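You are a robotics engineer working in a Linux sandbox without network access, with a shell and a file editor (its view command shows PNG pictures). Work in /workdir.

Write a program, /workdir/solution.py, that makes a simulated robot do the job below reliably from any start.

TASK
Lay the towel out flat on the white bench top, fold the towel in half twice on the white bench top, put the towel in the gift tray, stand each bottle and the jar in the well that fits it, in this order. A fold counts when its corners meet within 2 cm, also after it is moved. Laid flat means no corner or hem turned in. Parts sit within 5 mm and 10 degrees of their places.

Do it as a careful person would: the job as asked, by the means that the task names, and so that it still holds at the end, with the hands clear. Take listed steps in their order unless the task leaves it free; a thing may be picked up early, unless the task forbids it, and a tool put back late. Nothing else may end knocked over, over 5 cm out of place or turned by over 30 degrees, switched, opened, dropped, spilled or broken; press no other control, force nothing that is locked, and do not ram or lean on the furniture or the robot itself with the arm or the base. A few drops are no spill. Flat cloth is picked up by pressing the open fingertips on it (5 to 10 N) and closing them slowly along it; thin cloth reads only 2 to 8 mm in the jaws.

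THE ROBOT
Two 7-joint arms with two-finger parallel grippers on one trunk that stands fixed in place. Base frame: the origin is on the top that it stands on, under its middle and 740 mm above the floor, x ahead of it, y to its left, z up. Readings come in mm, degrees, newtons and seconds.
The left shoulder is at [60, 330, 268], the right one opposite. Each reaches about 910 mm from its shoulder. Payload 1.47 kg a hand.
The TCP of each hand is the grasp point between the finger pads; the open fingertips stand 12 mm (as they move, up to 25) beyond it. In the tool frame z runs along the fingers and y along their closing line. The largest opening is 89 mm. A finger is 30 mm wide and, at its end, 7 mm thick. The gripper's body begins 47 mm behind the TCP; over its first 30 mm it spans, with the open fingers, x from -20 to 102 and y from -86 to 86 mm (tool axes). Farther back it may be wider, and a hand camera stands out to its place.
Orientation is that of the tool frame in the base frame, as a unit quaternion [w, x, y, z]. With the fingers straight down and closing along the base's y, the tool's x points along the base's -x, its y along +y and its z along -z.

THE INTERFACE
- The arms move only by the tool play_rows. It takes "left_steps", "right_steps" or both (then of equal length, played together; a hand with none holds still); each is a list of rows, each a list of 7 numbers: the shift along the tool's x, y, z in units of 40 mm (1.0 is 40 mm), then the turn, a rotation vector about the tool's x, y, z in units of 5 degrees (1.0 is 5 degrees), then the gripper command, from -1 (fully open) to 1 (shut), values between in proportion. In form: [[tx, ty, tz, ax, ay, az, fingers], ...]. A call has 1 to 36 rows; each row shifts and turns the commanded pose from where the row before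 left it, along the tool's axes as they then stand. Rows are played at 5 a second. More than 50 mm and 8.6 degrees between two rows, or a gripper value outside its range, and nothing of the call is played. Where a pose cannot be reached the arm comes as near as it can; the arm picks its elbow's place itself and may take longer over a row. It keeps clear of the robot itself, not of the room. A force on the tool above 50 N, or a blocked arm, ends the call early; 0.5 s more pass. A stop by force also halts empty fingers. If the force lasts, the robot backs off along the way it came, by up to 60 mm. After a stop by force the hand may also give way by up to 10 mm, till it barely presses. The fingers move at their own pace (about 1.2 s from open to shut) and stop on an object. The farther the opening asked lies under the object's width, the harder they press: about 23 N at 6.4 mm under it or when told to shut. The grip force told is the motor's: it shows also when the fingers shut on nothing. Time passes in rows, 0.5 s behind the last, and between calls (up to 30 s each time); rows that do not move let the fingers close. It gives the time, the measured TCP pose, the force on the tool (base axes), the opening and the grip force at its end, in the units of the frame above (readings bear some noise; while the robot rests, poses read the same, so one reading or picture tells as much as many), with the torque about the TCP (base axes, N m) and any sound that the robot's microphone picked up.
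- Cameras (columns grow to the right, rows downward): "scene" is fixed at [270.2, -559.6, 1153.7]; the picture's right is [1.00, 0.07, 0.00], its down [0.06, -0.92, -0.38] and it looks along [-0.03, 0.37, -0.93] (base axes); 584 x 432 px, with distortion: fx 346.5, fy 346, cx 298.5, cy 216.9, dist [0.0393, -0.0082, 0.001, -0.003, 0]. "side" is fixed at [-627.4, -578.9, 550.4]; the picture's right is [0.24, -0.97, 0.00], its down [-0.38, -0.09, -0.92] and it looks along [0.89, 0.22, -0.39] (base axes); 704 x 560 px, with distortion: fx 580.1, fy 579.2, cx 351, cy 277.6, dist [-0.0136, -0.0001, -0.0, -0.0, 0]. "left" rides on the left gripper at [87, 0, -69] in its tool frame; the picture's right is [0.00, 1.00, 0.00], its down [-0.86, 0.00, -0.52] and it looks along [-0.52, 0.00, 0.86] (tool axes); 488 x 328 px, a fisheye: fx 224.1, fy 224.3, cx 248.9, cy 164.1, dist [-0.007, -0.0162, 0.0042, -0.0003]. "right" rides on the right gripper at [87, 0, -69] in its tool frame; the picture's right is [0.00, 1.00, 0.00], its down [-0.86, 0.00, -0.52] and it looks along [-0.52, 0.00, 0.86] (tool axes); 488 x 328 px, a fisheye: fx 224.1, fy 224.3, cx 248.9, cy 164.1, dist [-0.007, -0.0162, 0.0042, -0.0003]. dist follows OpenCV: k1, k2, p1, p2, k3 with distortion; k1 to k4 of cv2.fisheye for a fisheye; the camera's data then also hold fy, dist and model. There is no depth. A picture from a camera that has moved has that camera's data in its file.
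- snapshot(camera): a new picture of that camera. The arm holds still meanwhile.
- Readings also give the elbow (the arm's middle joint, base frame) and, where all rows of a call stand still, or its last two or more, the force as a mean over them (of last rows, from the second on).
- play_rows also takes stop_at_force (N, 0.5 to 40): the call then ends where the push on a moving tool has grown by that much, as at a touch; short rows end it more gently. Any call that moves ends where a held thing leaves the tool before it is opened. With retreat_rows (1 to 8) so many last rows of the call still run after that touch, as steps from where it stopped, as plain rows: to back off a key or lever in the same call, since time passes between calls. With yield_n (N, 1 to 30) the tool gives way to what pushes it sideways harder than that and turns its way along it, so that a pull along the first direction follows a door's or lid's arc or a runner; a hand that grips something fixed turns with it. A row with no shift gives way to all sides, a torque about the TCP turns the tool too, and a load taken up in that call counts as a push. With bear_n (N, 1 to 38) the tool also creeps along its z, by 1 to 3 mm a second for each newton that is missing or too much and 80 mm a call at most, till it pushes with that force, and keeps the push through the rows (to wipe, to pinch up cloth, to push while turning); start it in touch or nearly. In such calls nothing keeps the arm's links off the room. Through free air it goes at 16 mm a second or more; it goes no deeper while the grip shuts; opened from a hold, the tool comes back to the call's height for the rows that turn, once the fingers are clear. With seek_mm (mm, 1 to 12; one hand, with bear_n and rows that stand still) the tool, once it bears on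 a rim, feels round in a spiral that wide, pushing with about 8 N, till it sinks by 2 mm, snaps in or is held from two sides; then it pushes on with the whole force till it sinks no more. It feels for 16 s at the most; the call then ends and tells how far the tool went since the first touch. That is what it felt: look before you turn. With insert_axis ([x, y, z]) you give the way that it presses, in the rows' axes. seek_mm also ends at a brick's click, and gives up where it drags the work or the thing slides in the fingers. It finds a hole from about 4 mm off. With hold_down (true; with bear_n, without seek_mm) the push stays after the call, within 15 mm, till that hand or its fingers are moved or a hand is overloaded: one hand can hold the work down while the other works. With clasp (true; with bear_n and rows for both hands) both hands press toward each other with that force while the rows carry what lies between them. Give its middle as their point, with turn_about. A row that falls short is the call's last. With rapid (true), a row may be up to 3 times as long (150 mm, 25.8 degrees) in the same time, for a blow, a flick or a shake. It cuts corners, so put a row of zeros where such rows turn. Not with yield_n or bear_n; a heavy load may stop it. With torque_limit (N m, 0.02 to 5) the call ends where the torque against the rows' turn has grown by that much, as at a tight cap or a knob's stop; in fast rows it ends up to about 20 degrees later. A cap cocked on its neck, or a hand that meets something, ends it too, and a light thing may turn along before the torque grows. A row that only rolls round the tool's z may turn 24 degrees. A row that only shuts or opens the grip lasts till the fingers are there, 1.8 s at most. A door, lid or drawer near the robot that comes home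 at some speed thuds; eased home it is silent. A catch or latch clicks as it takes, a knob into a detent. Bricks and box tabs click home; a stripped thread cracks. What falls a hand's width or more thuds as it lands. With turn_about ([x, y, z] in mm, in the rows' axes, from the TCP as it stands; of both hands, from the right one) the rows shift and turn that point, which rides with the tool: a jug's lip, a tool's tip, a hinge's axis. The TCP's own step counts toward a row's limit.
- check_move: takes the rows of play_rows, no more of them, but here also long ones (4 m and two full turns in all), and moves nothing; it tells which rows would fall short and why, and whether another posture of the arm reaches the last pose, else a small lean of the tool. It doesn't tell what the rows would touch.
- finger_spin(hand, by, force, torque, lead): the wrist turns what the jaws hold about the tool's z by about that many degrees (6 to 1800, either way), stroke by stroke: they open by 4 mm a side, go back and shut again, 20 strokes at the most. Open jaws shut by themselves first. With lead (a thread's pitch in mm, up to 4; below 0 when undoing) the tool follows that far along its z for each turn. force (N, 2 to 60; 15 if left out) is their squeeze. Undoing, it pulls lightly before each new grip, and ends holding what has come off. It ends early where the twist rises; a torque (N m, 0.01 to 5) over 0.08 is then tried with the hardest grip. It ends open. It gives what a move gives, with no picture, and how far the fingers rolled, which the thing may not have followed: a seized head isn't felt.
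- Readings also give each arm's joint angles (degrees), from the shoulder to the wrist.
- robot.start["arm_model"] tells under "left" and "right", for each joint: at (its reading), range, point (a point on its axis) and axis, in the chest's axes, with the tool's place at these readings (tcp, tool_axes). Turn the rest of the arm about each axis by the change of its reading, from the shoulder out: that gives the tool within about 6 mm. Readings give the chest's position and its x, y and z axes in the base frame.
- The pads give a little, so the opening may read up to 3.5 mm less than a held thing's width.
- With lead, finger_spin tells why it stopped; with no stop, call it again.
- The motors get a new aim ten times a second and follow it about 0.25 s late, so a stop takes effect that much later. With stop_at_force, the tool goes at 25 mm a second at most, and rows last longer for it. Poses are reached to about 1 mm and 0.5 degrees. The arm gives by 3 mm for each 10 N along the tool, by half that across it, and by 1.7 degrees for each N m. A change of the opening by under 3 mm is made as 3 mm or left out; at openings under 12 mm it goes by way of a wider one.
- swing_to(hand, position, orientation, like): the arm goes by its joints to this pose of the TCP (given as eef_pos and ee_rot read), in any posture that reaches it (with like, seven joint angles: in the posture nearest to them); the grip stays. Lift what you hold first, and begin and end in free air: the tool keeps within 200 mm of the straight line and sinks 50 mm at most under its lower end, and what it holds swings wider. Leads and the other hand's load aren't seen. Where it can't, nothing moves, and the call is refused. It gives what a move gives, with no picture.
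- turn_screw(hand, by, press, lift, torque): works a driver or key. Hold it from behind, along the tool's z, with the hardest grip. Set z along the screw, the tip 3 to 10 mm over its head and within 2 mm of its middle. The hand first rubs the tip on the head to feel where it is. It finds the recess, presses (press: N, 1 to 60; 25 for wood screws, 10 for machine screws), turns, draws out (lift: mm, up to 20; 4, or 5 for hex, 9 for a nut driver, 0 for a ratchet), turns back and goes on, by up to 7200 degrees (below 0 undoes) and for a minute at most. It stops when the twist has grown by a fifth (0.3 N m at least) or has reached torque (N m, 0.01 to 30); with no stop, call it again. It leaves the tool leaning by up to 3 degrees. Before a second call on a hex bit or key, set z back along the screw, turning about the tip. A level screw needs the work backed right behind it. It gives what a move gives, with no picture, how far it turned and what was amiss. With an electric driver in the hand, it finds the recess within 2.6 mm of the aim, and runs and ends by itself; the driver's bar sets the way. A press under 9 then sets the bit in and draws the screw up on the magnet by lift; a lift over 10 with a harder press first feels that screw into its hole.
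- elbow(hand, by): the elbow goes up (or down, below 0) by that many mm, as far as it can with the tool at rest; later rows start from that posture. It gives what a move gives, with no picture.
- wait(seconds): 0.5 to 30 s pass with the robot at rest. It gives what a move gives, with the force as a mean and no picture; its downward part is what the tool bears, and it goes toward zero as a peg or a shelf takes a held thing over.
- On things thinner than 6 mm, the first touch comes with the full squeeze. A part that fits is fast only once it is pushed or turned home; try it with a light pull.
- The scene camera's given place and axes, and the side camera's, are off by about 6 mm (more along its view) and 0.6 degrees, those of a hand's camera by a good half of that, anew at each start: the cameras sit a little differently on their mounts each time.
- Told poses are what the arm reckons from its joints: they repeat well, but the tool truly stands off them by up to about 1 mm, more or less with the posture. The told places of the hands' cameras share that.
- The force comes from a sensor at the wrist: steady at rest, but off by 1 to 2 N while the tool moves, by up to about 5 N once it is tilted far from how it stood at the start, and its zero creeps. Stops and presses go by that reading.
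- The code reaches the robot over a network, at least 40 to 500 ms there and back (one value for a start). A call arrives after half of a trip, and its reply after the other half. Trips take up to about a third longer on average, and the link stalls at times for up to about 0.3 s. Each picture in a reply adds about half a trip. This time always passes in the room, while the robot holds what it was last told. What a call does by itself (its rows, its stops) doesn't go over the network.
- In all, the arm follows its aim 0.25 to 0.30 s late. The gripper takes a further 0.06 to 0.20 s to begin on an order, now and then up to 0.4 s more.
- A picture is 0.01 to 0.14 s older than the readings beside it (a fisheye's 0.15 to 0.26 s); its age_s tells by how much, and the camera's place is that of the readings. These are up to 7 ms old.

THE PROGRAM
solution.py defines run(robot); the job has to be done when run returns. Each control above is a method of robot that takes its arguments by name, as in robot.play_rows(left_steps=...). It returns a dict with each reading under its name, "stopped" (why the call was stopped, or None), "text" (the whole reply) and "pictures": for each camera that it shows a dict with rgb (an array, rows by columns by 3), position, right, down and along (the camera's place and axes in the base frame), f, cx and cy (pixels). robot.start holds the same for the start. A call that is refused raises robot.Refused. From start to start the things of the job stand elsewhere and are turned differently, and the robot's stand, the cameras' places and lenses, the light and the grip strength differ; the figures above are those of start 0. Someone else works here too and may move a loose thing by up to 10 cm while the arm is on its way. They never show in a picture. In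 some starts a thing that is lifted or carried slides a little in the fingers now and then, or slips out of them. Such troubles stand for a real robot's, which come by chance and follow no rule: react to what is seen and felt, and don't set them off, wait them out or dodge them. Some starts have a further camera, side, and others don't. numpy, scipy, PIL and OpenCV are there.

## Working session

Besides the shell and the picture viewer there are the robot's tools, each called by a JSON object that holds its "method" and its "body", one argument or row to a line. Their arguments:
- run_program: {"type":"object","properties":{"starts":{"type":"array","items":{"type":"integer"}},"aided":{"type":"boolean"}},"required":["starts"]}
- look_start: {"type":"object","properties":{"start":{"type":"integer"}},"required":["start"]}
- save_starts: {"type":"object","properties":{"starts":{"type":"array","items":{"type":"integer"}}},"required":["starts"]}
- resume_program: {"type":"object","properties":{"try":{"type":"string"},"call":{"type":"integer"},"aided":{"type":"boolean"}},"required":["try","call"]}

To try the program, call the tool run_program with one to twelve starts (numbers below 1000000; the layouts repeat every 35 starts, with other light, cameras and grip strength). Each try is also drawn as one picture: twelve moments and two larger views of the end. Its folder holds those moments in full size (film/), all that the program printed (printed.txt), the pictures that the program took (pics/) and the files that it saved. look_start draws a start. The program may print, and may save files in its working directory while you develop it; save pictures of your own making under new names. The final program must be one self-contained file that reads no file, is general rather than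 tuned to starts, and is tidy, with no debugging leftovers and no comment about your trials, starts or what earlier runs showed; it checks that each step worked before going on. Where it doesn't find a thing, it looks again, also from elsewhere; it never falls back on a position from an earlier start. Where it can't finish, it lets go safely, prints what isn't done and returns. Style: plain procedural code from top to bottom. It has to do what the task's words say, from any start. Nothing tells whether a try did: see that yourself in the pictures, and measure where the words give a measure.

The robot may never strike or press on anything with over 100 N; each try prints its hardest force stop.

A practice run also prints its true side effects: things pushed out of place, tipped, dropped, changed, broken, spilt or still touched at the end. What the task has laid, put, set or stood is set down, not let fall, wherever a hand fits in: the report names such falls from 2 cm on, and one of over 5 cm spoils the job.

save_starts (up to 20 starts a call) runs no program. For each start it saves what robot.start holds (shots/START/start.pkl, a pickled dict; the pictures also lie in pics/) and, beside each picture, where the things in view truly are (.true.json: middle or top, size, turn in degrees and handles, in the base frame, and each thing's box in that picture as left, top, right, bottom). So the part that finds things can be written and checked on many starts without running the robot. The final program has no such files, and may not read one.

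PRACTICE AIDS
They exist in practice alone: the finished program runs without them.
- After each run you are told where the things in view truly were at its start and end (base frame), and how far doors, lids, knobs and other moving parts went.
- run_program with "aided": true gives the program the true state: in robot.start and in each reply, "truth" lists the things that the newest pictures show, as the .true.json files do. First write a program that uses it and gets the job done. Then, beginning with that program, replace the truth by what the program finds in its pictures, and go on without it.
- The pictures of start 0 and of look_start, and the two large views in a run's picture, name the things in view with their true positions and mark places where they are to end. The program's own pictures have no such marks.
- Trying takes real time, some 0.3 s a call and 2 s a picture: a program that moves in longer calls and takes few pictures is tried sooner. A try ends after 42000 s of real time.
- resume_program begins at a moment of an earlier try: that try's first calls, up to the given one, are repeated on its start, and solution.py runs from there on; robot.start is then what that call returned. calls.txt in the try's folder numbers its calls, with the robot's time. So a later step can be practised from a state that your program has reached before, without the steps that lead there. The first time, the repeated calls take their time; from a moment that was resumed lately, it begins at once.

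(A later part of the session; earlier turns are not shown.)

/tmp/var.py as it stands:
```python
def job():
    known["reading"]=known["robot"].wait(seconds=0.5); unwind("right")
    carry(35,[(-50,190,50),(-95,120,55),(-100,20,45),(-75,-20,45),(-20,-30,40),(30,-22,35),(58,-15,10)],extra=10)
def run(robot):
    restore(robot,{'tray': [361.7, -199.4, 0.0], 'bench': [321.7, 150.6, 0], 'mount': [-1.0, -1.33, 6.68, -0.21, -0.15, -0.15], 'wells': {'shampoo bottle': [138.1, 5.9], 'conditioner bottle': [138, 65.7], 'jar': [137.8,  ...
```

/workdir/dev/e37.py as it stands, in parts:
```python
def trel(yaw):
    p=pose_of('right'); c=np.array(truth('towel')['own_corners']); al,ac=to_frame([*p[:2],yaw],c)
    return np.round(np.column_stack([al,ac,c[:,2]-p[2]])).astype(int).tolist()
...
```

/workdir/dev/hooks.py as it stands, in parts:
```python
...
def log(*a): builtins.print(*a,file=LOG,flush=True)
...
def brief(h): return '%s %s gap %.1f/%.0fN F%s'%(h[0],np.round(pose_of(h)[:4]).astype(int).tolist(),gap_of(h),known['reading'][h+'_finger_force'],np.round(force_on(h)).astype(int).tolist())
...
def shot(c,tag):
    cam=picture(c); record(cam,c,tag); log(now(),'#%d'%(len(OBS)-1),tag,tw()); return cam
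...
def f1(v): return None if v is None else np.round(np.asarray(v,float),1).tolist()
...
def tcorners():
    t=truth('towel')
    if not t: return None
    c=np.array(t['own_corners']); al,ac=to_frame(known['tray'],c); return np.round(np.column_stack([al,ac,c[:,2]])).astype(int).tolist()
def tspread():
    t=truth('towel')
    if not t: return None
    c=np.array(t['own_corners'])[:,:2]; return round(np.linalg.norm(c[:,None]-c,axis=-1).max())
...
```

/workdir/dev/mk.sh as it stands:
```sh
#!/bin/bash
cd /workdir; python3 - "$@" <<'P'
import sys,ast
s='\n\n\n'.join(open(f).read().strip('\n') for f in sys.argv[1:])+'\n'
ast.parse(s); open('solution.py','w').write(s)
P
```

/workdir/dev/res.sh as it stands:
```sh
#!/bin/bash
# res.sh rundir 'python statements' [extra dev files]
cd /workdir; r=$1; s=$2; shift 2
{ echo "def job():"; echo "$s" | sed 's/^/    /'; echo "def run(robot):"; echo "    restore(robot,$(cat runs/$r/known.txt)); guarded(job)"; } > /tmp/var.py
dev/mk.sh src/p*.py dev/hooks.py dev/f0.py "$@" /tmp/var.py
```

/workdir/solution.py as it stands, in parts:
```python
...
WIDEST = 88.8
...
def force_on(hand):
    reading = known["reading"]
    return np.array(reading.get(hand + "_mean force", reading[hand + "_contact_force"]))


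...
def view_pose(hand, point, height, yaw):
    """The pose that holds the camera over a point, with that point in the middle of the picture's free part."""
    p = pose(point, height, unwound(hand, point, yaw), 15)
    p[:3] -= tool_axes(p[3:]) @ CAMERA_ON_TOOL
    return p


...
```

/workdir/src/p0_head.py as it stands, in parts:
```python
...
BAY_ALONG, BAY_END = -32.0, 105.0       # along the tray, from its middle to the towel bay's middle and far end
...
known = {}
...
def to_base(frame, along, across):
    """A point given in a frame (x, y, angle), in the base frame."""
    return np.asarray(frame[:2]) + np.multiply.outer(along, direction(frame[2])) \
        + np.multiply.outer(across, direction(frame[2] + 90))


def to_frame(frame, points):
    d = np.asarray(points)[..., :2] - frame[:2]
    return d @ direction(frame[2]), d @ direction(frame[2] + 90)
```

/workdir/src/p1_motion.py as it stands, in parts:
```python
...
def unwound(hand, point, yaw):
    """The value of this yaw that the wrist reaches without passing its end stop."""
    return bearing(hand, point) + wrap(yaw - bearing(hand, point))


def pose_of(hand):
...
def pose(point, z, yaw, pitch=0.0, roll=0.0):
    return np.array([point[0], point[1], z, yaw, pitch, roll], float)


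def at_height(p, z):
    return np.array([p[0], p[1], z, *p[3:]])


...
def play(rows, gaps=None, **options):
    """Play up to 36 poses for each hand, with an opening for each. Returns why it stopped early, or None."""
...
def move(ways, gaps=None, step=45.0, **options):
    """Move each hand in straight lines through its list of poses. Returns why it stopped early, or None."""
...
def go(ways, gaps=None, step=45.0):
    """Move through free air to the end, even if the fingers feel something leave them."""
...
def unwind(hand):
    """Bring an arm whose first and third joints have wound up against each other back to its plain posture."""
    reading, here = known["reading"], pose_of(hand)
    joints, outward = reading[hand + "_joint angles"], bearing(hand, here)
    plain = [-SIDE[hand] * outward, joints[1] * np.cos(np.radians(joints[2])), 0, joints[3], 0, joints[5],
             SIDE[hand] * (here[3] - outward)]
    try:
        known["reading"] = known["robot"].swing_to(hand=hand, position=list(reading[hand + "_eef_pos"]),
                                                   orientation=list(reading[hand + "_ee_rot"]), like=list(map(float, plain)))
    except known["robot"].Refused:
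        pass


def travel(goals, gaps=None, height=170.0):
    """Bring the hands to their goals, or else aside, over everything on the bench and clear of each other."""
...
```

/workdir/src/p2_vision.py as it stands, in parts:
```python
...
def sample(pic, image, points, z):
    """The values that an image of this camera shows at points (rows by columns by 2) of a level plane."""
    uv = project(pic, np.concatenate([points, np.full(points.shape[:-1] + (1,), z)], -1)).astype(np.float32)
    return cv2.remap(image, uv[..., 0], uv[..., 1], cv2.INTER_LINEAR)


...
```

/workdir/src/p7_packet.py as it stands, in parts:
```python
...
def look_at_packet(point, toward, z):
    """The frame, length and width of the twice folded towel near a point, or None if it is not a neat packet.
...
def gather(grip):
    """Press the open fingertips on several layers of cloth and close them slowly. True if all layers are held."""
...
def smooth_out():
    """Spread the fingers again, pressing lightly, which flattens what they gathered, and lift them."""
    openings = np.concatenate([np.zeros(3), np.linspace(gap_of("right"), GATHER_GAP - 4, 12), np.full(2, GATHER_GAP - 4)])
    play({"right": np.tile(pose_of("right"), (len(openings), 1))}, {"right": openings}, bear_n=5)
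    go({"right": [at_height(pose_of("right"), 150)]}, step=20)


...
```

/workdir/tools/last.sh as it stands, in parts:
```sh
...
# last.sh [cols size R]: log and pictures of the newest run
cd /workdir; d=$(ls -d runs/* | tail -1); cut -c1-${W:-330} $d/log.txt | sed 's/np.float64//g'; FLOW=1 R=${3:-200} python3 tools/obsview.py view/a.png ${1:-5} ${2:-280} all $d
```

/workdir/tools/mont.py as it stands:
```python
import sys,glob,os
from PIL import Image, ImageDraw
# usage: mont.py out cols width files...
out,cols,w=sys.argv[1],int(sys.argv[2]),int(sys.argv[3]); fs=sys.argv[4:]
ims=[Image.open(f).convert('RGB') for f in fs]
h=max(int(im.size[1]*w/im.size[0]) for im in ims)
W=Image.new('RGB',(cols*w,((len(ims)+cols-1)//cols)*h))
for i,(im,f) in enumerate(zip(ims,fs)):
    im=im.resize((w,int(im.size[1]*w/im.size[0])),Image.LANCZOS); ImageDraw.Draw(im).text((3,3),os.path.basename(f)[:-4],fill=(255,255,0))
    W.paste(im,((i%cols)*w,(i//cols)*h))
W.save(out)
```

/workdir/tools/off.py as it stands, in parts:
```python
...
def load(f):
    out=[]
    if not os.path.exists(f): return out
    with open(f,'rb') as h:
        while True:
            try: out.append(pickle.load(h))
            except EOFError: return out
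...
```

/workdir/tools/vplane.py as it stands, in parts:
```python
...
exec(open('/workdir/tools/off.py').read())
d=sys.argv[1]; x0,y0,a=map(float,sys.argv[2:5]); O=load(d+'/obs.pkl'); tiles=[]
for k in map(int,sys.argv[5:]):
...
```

View /workdir/view/a.png

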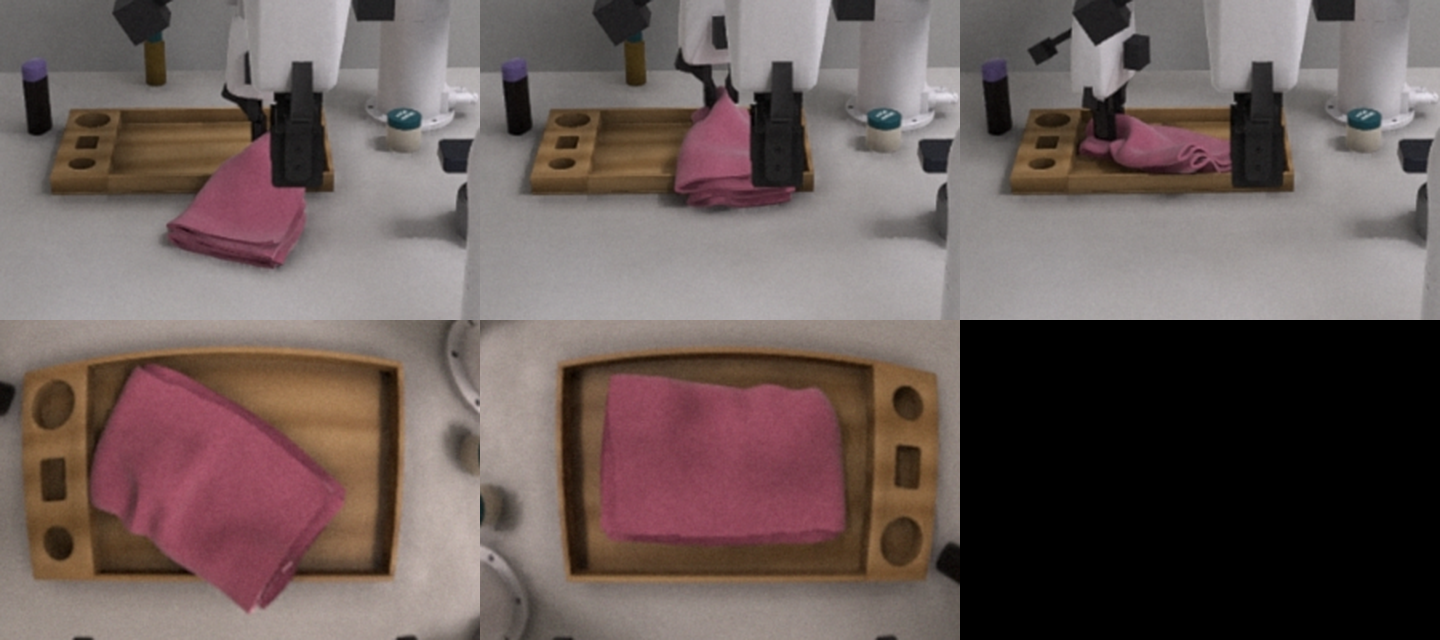

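```bash
cd /workdir
cat > dev/e38.py <<'E'
def slide_through(start,frames,force=4):
    grip = pose(start, 130, unwound("right", frames[len(frames)//2], frames[len(frames)//2][2])+start[2]-frames[len(frames)//2][2])
    travel({"right": grip}, {"right": 80}, 150)
    go({"right": [at_height(grip, 65)]})
    move({"right": [at_height(grip, 15)]}, step=10, stop_at_force=2)
    play({"right": np.tile(pose_of("right"), (3, 1))}, bear_n=force); log(' press',brief('right'),tcorners()); p=pose_of('right')
    for end in frames:
        goal = p + [*(end[:2] - start[:2]), 0, end[2] - start[2], 0, 0]; goal[2]=pose_of('right')[2]
        move({"right": [goal, goal]}, step=8, bear_n=force); log('   ',tcorners(),tspread()); shot('side','h')
    go({"right": [at_height(pose_of("right"), 70), at_height(pose_of("right"), 150)]}, step=25)
def carry(inset,points,turn,frame=None,length=218.5,gap=80):
    global GATHER_GAP
    GATHER_GAP=gap; tray=known['tray']
    frame=np.array([*to_base(tray,-34.2,300.),89.3]) if frame is None else frame
    log('carry',inset,points)
    point = to_base(frame, -length / 2 + inset, 0)
    gather(pose(point, 36, unwound("right", point, frame[2]-180))); log(' shut',tcorners())
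    held=pose_of('right')
    rows=[pose(to_base(tray,*p[:2]),held[2]+p[2],held[3]) for p in points]
    for part in rows[:-1],rows[-1:]:
        go({'right':list(part)},step=15); log('  ',f1(to_frame(tray,pose_of('right'))),tcorners(),tspread())
    smooth_out(); log(' END',tcorners(),tspread()); shot('side','h')
    c=points[-1][1]-inset+length/2; F=lambda a,c,t: np.array([*to_base(tray,a,c),tray[2]+t])
    base=-90 if turn>0 else 90
    slide_through(F(-32,c,base),[F(-32,c,base+turn*0.5),F(-32,0,base+turn*1.04)])
    look_at_packet(to_base(tray,BAY_ALONG,0),tray[2],20.); log(tcorners())
E
dev/res.sh 060_start4 'known["reading"]=known["robot"].wait(seconds=0.5); unwind("right")
carry(35,[(-32,200,35),(-32,160,50),(-32,50,50),(-32,-25,30),(-32,-42,10)],90)' dev/e38.py
```

```text
(no output)
```

{"method": "resume_program", "body": {
  "try": "060_start4",
  "call": 109,
  "aided": true
}}

```text
start 4: the program ran to its end; ended at 300 s after 22 calls; force stops 0; side effects: none; picture: runs/070_start4/film.png
truly, at the start (base frame, mm): towel middle [363.0, 371.0, 19.0], its own corners [[389.0, 316.0, 3.0], [444.0, 416.0, 3.0], [225.0, 452.0, 3.0], [351.0, 237.0, 4.0]], 33% lying open; white bench top top [320.0, 150.0, 0.0], turned -90.0 degrees; tray top [328.0, -200.0, 5.0], turned -90.0 degrees; round conditioner bottle middle [426.0, -450.0, 44.0], turned 12.0 degrees; small shampoo bottle middle [576.0, -286.0, 51.0], turned 63.0 degrees; small mask jar middle [82.0, -226.0, 23.0], turned -134.0 degrees; gift tray middle [360.0, -200.0, 13.0], turned -90.0 degrees
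truly, at the end (base frame, mm): towel middle [334.0, -202.0, 16.0], its own corners [[221.0, -250.0, 8.0], [226.0, -259.0, 9.0], [224.0, -252.0, 18.0], [241.0, -253.0, 34.0]], 26% lying open; white bench top top [320.0, 150.0, 0.0], turned -90.0 degrees; tray top [328.0, -200.0, 5.0], turned -90.0 degrees; round conditioner bottle middle [426.0, -450.0, 44.0], turned 12.0 degrees; small shampoo bottle middle [576.0, -286.0, 51.0], turned 63.0 degrees; small mask jar middle [82.0, -226.0, 23.0], turned -134.0 degrees; gift tray middle [360.0, -200.0, 13.0], turned -90.0 degrees
```

```bash
cd /workdir; d=$(ls -d runs/* | tail -1); cat $d/log.txt | grep -v '#' | cut -c1-200; cat > tools/crops.py <<'E'
import glob,sys
from PIL import Image
d=sorted(glob.glob('runs/*'))[-1]; fs=sorted(glob.glob(d+'/pics/*.png'))[int(sys.argv[1]):int(sys.argv[2])]; W=Image.new('RGB',(360*min(4,len(fs)),240*((len(fs)+3)//4)))
for i,f in enumerate(fs):
    im=Image.open(f); W.paste((im.crop((180,170,480,370)) if 'side' in f else im.crop((100,10,400,210))).resize((360,240),Image.LANCZOS),(360*(i%4),240*(i//4)))
W.save('view/a.png')
E
python3 tools/crops.py 1 5
```

```text
carry 35 [(-32, 200, 35), (-32, 160, 50), (-32, 50, 50), (-32, -25, 30), (-32, -42, 10)]
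[c6 270s] gather True r [328, 28, 39, -91] gap 17.7/19N F[0, 0, 7] 14
 shut [[-99, 403, 3], [-107, 396, 4], [-99, 403, 14], [-94, 390, 29]]
   [-34.1, -26.8] [[-97, 141, 5], [-103, 132, 10], [-96, 139, 18], [-93, 129, 46]] 13
   [-31.3, -41.8] [[-97, 121, 5], [-99, 120, 19], [-94, 128, 36], [-91, 110, 58]] 18
 END [[-96, 121, 4], [-99, 120, 17], [-93, 129, 33], [-91, 112, 59]] 17
 press r [330, -167, 37, -90] gap 80.8/0N F[0, -1, 2] [[-96, 123, 8], [-98, 121, 21], [-93, 128, 38], [-90, 107, 62]]
    [[-139, 81, 18], [-143, 74, 19], [-138, 78, 32], [-128, 61, 43]] 23
    [[-140, -49, 8], [-136, -59, 9], [-137, -51, 18], [-119, -53, 34]] 21
[c22 300s] packet True [-24.1, 0.5] [146.1, 218.4] fill 0.91 -7.5 true [-27.7, -2.6] 20
[[-141, -51, 8], [-136, -60, 9], [-138, -53, 18], [-121, -54, 34]]
```

View /workdir/view/a.png

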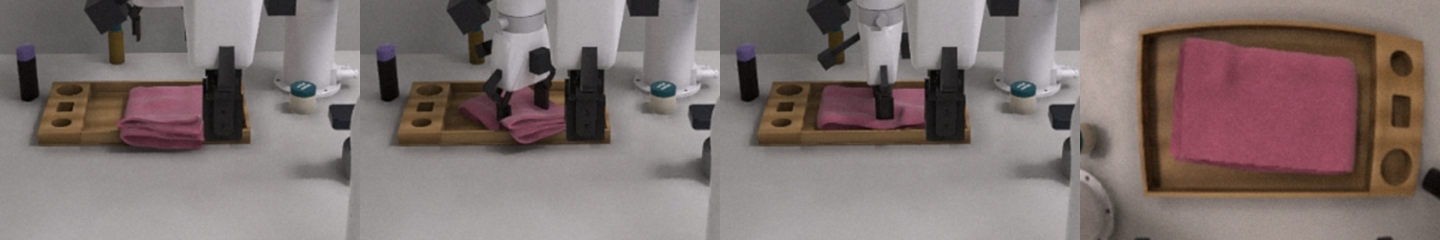

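```bash
cd /workdir
cat >> dev/e38.py <<'E'
def stroke(back,inside,length,tip):
    tray=known['tray']; c=np.array(tcorners()); c=c[np.argsort(c[:,2])]; a,c=c[3,0]-back,c[3,1]-inside
    P=lambda a,z: pose(to_base(tray,a,c),z+25,tray[2])
    go({'right':[at_height(pose_of('right'),max(75,pose_of('right')[2])),P(a,50)]},{'right':0}); go({'right':[P(a,36)]+[P(a,tip)]*2},step=8); f=force_on('right')
    go({'right':[P(a+length,tip)]*2+[P(a+length,50)]},step=6); log(' stroke',back,inside,length,tip,f1(f),tcorners(),tspread())
def views(a,c,which=((0,0,170),(50,0,160))):
    tray=known['tray']
    for da,dc,h in which:
        p=view_pose('right',to_base(tray,a+da,c+dc),h,tray[2]+90)
        travel({'right':p},{'right':WIDEST},100); shot('right','corner')
E
dev/res.sh 060_start4 'known["reading"]=known["robot"].wait(seconds=0.5); unwind("right")
carry(35,[(-32,200,35),(-32,160,50),(-32,50,50),(-32,-25,30),(-32,-42,10)],-90); views(80,30)
for tip in (28,26,26,24): stroke(50,22,18,tip)
c=np.array(tcorners()); stroke(55,22,101-c[:,0].max()+10,22); views(80,30); log(centre_packet(),tcorners(),tspread())' dev/e38.py; sed -i "s/; shot('side','h')//" solution.py
```

```text
(no output)
```

{"method": "resume_program", "body": {
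  "try": "060_start4",
  "call": 109,
  "aided": true
}}

```text
start 4: the program ran to its end; ended at 377 s after 60 calls; force stops 0; side effects: none; picture: runs/071_start4/film.png
truly, at the start (base frame, mm): towel middle [363.0, 371.0, 19.0], its own corners [[389.0, 316.0, 3.0], [444.0, 416.0, 3.0], [225.0, 452.0, 3.0], [351.0, 237.0, 4.0]], 33% lying open; white bench top top [320.0, 150.0, 0.0], turned -90.0 degrees; tray top [328.0, -200.0, 5.0], turned -90.0 degrees; round conditioner bottle middle [426.0, -450.0, 44.0], turned 12.0 degrees; small shampoo bottle middle [576.0, -286.0, 51.0], turned 63.0 degrees; small mask jar middle [82.0, -226.0, 23.0], turned -134.0 degrees; gift tray middle [360.0, -200.0, 13.0], turned -90.0 degrees
truly, at the end (base frame, mm): towel middle [330.0, -198.0, 16.0], its own corners [[434.0, -126.0, 8.0], [434.0, -126.0, 14.0], [436.0, -139.0, 20.0], [425.0, -142.0, 34.0]], 27% lying open; white bench top top [320.0, 150.0, 0.0], turned -90.0 degrees; tray top [328.0, -200.0, 5.0], turned -90.0 degrees; round conditioner bottle middle [426.0, -450.0, 44.0], turned 12.0 degrees; small shampoo bottle middle [576.0, -286.0, 51.0], turned 63.0 degrees; small mask jar middle [82.0, -226.0, 23.0], turned -134.0 degrees; gift tray middle [360.0, -200.0, 13.0], turned -90.0 degrees
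```

```bash
cd /workdir; d=$(ls -d runs/* | tail -1); cat $d/log.txt | grep -v '#' | cut -c1-200; python3 tools/mont.py view/a.png 4 366 $(ls $d/pics/*.png | tail -n +2 | head -8)
```

```text
carry 35 [(-32, 200, 35), (-32, 160, 50), (-32, 50, 50), (-32, -25, 30), (-32, -42, 10)]
[c6 270s] gather True r [328, 29, 39, -91] gap 17.7/22N F[0, 0, 7] 14
 shut [[-99, 404, 3], [-106, 396, 4], [-99, 404, 14], [-94, 391, 29]]
   [-33.4, -26.3] [[-97, 138, 5], [-103, 131, 11], [-96, 138, 19], [-93, 129, 44]] 10
   [-31.7, -42.2] [[-96, 123, 10], [-100, 120, 20], [-94, 127, 36], [-91, 109, 59]] 18
 END [[-96, 122, 9], [-100, 120, 19], [-93, 128, 35], [-90, 111, 60]] 17
 press r [330, -166, 37, 90] gap 80.0/1N F[0, -1, 2] [[-96, 123, 13], [-99, 120, 23], [-93, 126, 39], [-89, 104, 65]]
    [[-26, 139, 45], [-29, 134, 51], [-19, 126, 69], [-21, 100, 77]] 39
    [[70, 74, 8], [70, 75, 14], [74, 61, 19], [59, 56, 33]] 22
[c19 303s] packet True [-36.9, 8.4] [149.2, 217.3] fill 0.91 -4.6 true [-35.7, 7.4] 22
[[70, 73, 8], [71, 74, 14], [74, 61, 19], [59, 56, 33]]
 stroke 50 22 18 28 [0.5, -0.5, 0.1] [[70, 73, 8], [71, 74, 14], [74, 61, 19], [59, 56, 33]] 22
 stroke 50 22 18 26 [0.0, -0.1, 0.2] [[72, 73, 8], [72, 74, 14], [75, 60, 19], [62, 55, 33]] 21
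 stroke 50 22 18 26 [0.4, -0.3, 0.0] [[73, 72, 8], [73, 73, 14], [77, 60, 19], [63, 56, 33]] 20
 stroke 50 22 18 24 [-0.2, -0.6, 0.2] [[87, 70, 8], [88, 71, 14], [90, 58, 19], [78, 55, 34]] 19
 stroke 55 22 21 22 [0.4, -0.6, 1.1] [[100, 69, 8], [100, 70, 14], [100, 56, 20], [96, 52, 37]] 18
[c44 347s] packet True [-10.2, 9.3] [149.8, 212.7] fill 0.92 -6.3 true [-5.7, 10.4] 18
[c50 359s]  slide [-21.8, -9.3, 6.3] [[81, 70, 8], [81, 71, 14], [82, 57, 20], [72, 55, 34]]
[c52 362s] packet True [-26.2, 1.2] [149.4, 217.9] fill 0.92 -2.2 true [-25.7, 2.4] 18
[c58 374s]  slide [-5.8, -1.2, 2.2] [[72, 73, 8], [72, 73, 14], [74, 60, 20], [63, 57, 34]]
[c60 377s] packet True [-33.0, -0.5] [149.0, 218.0] fill 0.92 0.0 true [-31.7, 1.4] 18
True [[72, 73, 8], [72, 73, 14], [74, 60, 20], [63, 57, 34]] 18
```

View /workdir/view/a.png

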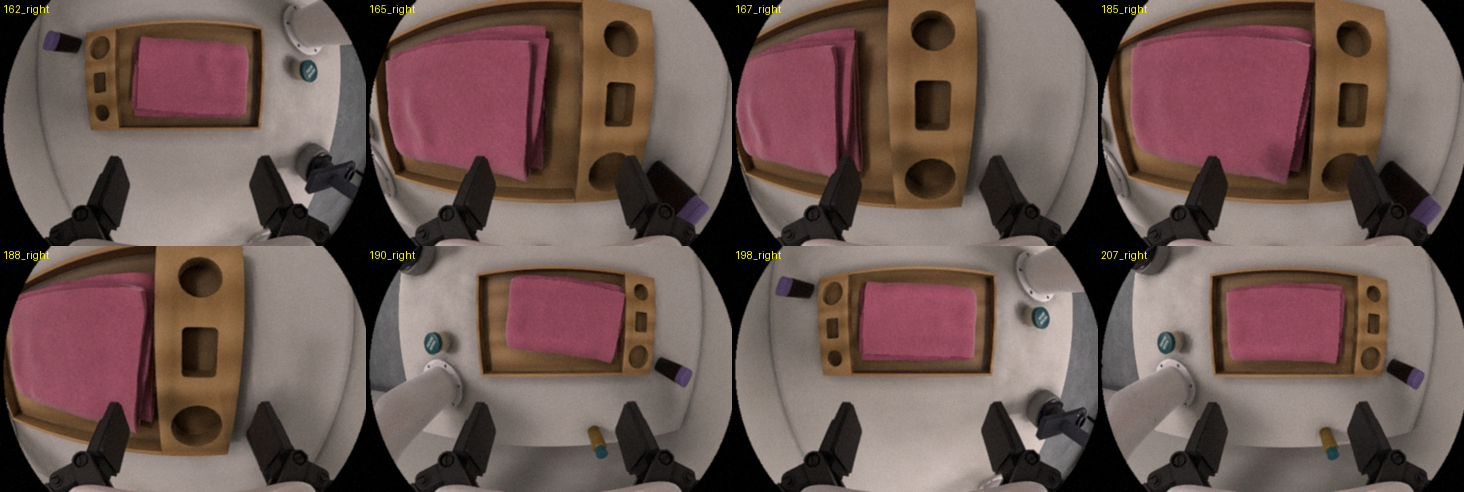

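```bash
cd /workdir
for n in 039 040 041 042 058 059; do echo == $n; cat runs/${n}_*/log.txt | grep -v '#' | cut -c1-260 | sed 's/np.float64//g' | tail -9; done
```

```text
== 039
[c7 160s]  pinch True l [452, 189, 50, 89] gap 4.4/25N F[0, 0, 0] r [448, -196, 49, -91] gap 4.4/24N F[0, 0, 0]
[c9 167s] [[-131, 209, 28], [-146, 208, 27], [-149, -224, 61], [-119, -217, 57]]
[[-69, 214, 6], [-75, 213, 13], [-69, -208, 15], [-66, -206, 8]] l [396, -136, 36, 90] gap 4.4/25N F[0, 0, 0] r [397, -522, 59, -90] gap 4.4/25N F[1, 0, 0]
[c12 175s] [[-70, 214, 6], [-75, 213, 13], [-69, -207, 16], [-66, -205, 8]] [5, 4, 419, 420, 421, 418]
[c14 179s] [[265, -115, 6], [260, -116, 13], [266, -536, 16], [269, -534, 8]]
[c18 185s] r [335, -554, 54, 0] gap 50.0/0N F[-1, -1, 0]
== 040
[c5 196s] 3.5 [[266, -536, 16], [269, -534, 8]]
[c7 198s] 7.0 [[264, -532, 16], [267, -529, 8]]
[c9 199s] 10.5 [[264, -527, 17], [267, -524, 8]]
[c11 201s] 14.0 [[264, -527, 18], [267, -522, 8]]
[c13 202s] 17.5 [[263, -523, 32], [266, -524, 20]]
[c15 204s] 21.0 [[263, -520, 32], [266, -521, 22]]
[c17 205s] 24.5 [[264, -512, 41], [267, -516, 33]]
[c19 207s] 28.0 [[265, -508, 41], [268, -512, 35]]
== 041
r [332, -509, 65, 0] gap 40.1/0N F[-1, -1, 0] [[265, -94, 6], [260, -96, 12], [264, -513, 43], [267, -518, 37]]
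[c7 215s] r [333, -520, 53, 0] gap 4.8/25N F[-1, -1, 0] [[265, -94, 6], [260, -96, 12], [266, -516, 41], [268, -518, 33]]
[c9 218s] up [[265, -94, 6], [260, -96, 12], [266, -465, 133], [272, -477, 127]]
== 042
[c2 221s] up [[265, -94, 6], [260, -96, 12], [266, -465, 133], [273, -477, 127]]
[c3 226s] over [[265, -94, 6], [260, -96, 12], [266, -186, 126], [266, -225, 137]]
[c5 229s] down [[265, -92, 6], [260, -94, 12], [260, -98, 26], [264, -103, 33]] r [329, -93, 44, 0] gap 4.8/24N F[1, 0, 0]
[[265, -92, 6], [260, -94, 12], [261, -98, 25], [263, -103, 32]]
[c9 234s] [[265, -92, 5], [260, -94, 11], [261, -96, 19], [263, -101, 27]] [5, 5, 9, 2, 6, 8]
== 058
[c52 128s]  pinch True l [322, 348, 49, 79] gap 4.4/22N F[2, -3, 0] r [527, -5, 50, 18] gap 2.9/23N F[-2, 3, 0]
[c56 135s]  span 396 l [341, 403, 489, 45] gap 4.4/22N F[0, -3, 0] r [342, -2, 490, -14] gap 2.9/21N F[0, 2, -1]
[c58 143s]  let_go l [276, 400, 34, 45] gap 4.4/22N F[0, -1, 0] r [276, 1, 33, -14] gap 2.9/22N F[0, 0, 1]
[c62 150s] plan1 ([396.8, 216.0, 1.6], [90.0, -90.0], 0, [38.0, 85.5]) [[166, 634, 3], [-107, 616, 3], [-94, 194, 9], [174, 200, 13]]
[c64 156s] plan1 ([397.0, 213.6, 1.6], [90.0, -90.0], 0, [38.0, 85.5]) [[166, 634, 3], [-107, 616, 3], [-94, 194, 9], [174, 200, 13]]
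[c69 178s]  pinch True l [391, 409, 50, 92] gap 4.8/22N F[0, 0, 0] r [402, 19, 50, -89] gap 4.8/21N F[0, 0, 0]
[c75 193s] strip True len 444 w 137..141 [[-95, 496, 3], [-102, 489, 3], [-103, 65, 24], [-96, 78, 8]]
[c77 196s] end None [361.7, -199.4, -0.0] [[-95, 496, 3], [-102, 489, 3], [-103, 65, 24], [-96, 78, 8]]
[c77 196s] FOLD2 [[-95, 496, 3], [-102, 489, 3], [-103, 65, 24], [-96, 78, 8]] 431
== 059
    out=f(*a,**k); after(out,*a,**k); return out
  File "solution.py", line 1234, in look_at_packet
    pic = look_down(point, 330, [toward + turn for turn in (90, -90)], ["right"])[1]
          ~~~~~~~~~^^^^^^^^^^^^^^^^^^^^^^^^^^^^^^^^^^^^^^^^^^^^^^^^^^^^^^^^^^^^^^
  File "solution.py", line 377, in look_down
    over = point + back * unit(np.array([380.0, 0.0]) - point)
                               ~~~~~~~~~~~~~~~~~~~~~~~^~~~~~~
TypeError: unsupported operand type(s) for -: 'float' and 'NoneType'
```

```bash
cd /workdir; cat > /tmp/t7.py <<'E'
import sys,pickle,glob; sys.path.insert(0,'tools')
import numpy as np, cv2
src=''.join(open(f).read()+'\n\n' for f in sorted(glob.glob('src/p*.py'))); exec(src)
import matplotlib; matplotlib.use('Agg'); import matplotlib.pyplot as plt
fig,ax=plt.subplots(3,4,figsize=(15,8)); ax=ax.ravel(); k=0
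tray=np.array([361.7,-199.4,0])
for d in ('runs/067_start4','runs/071_start4'):
    f=open(d+'/obs.pkl','rb')
    while True:
        try: o=pickle.load(f)
        except EOFError: break
        if k>=12: break
        pic=o['cam']; c=np.array(o['truth']['own_corners']); al,ac=to_frame(tray,c)
        xs=np.arange(20,120,0.5); ys=np.arange(ac[3]-35,ac[3]-10,1.)
        P=to_base(tray,xs[None]+0*ys[:,None],ys[:,None]+0*xs[None])
        for z,col in ((32,'r'),):
            v=sample(pic,pic['rgb'].astype(np.float32),P,z).mean(0)
            ax[k].plot(xs,v[:,0],'r',xs,v[:,1],'g',xs,v[:,2],'b')
        for a,s in zip(al,('k:','c:','m:','k-')): ax[k].plot([a,a],[0,150],s)
        ax[k].set_title('%s cam %s'%(d[5:8],np.int32([*to_frame(tray,pic['position']),pic['position'][2]])),fontsize=9); k+=1
plt.tight_layout(); plt.savefig('view/a.png',dpi=80)
E
python3 /tmp/t7.py
```

```text
Traceback (most recent call last):
  File "/tmp/t7.py", line 4, in <module>
    import matplotlib; matplotlib.use('Agg'); import matplotlib.pyplot as plt
    ^^^^^^^^^^^^^^^^^
ModuleNotFoundError: No module named 'matplotlib'
```

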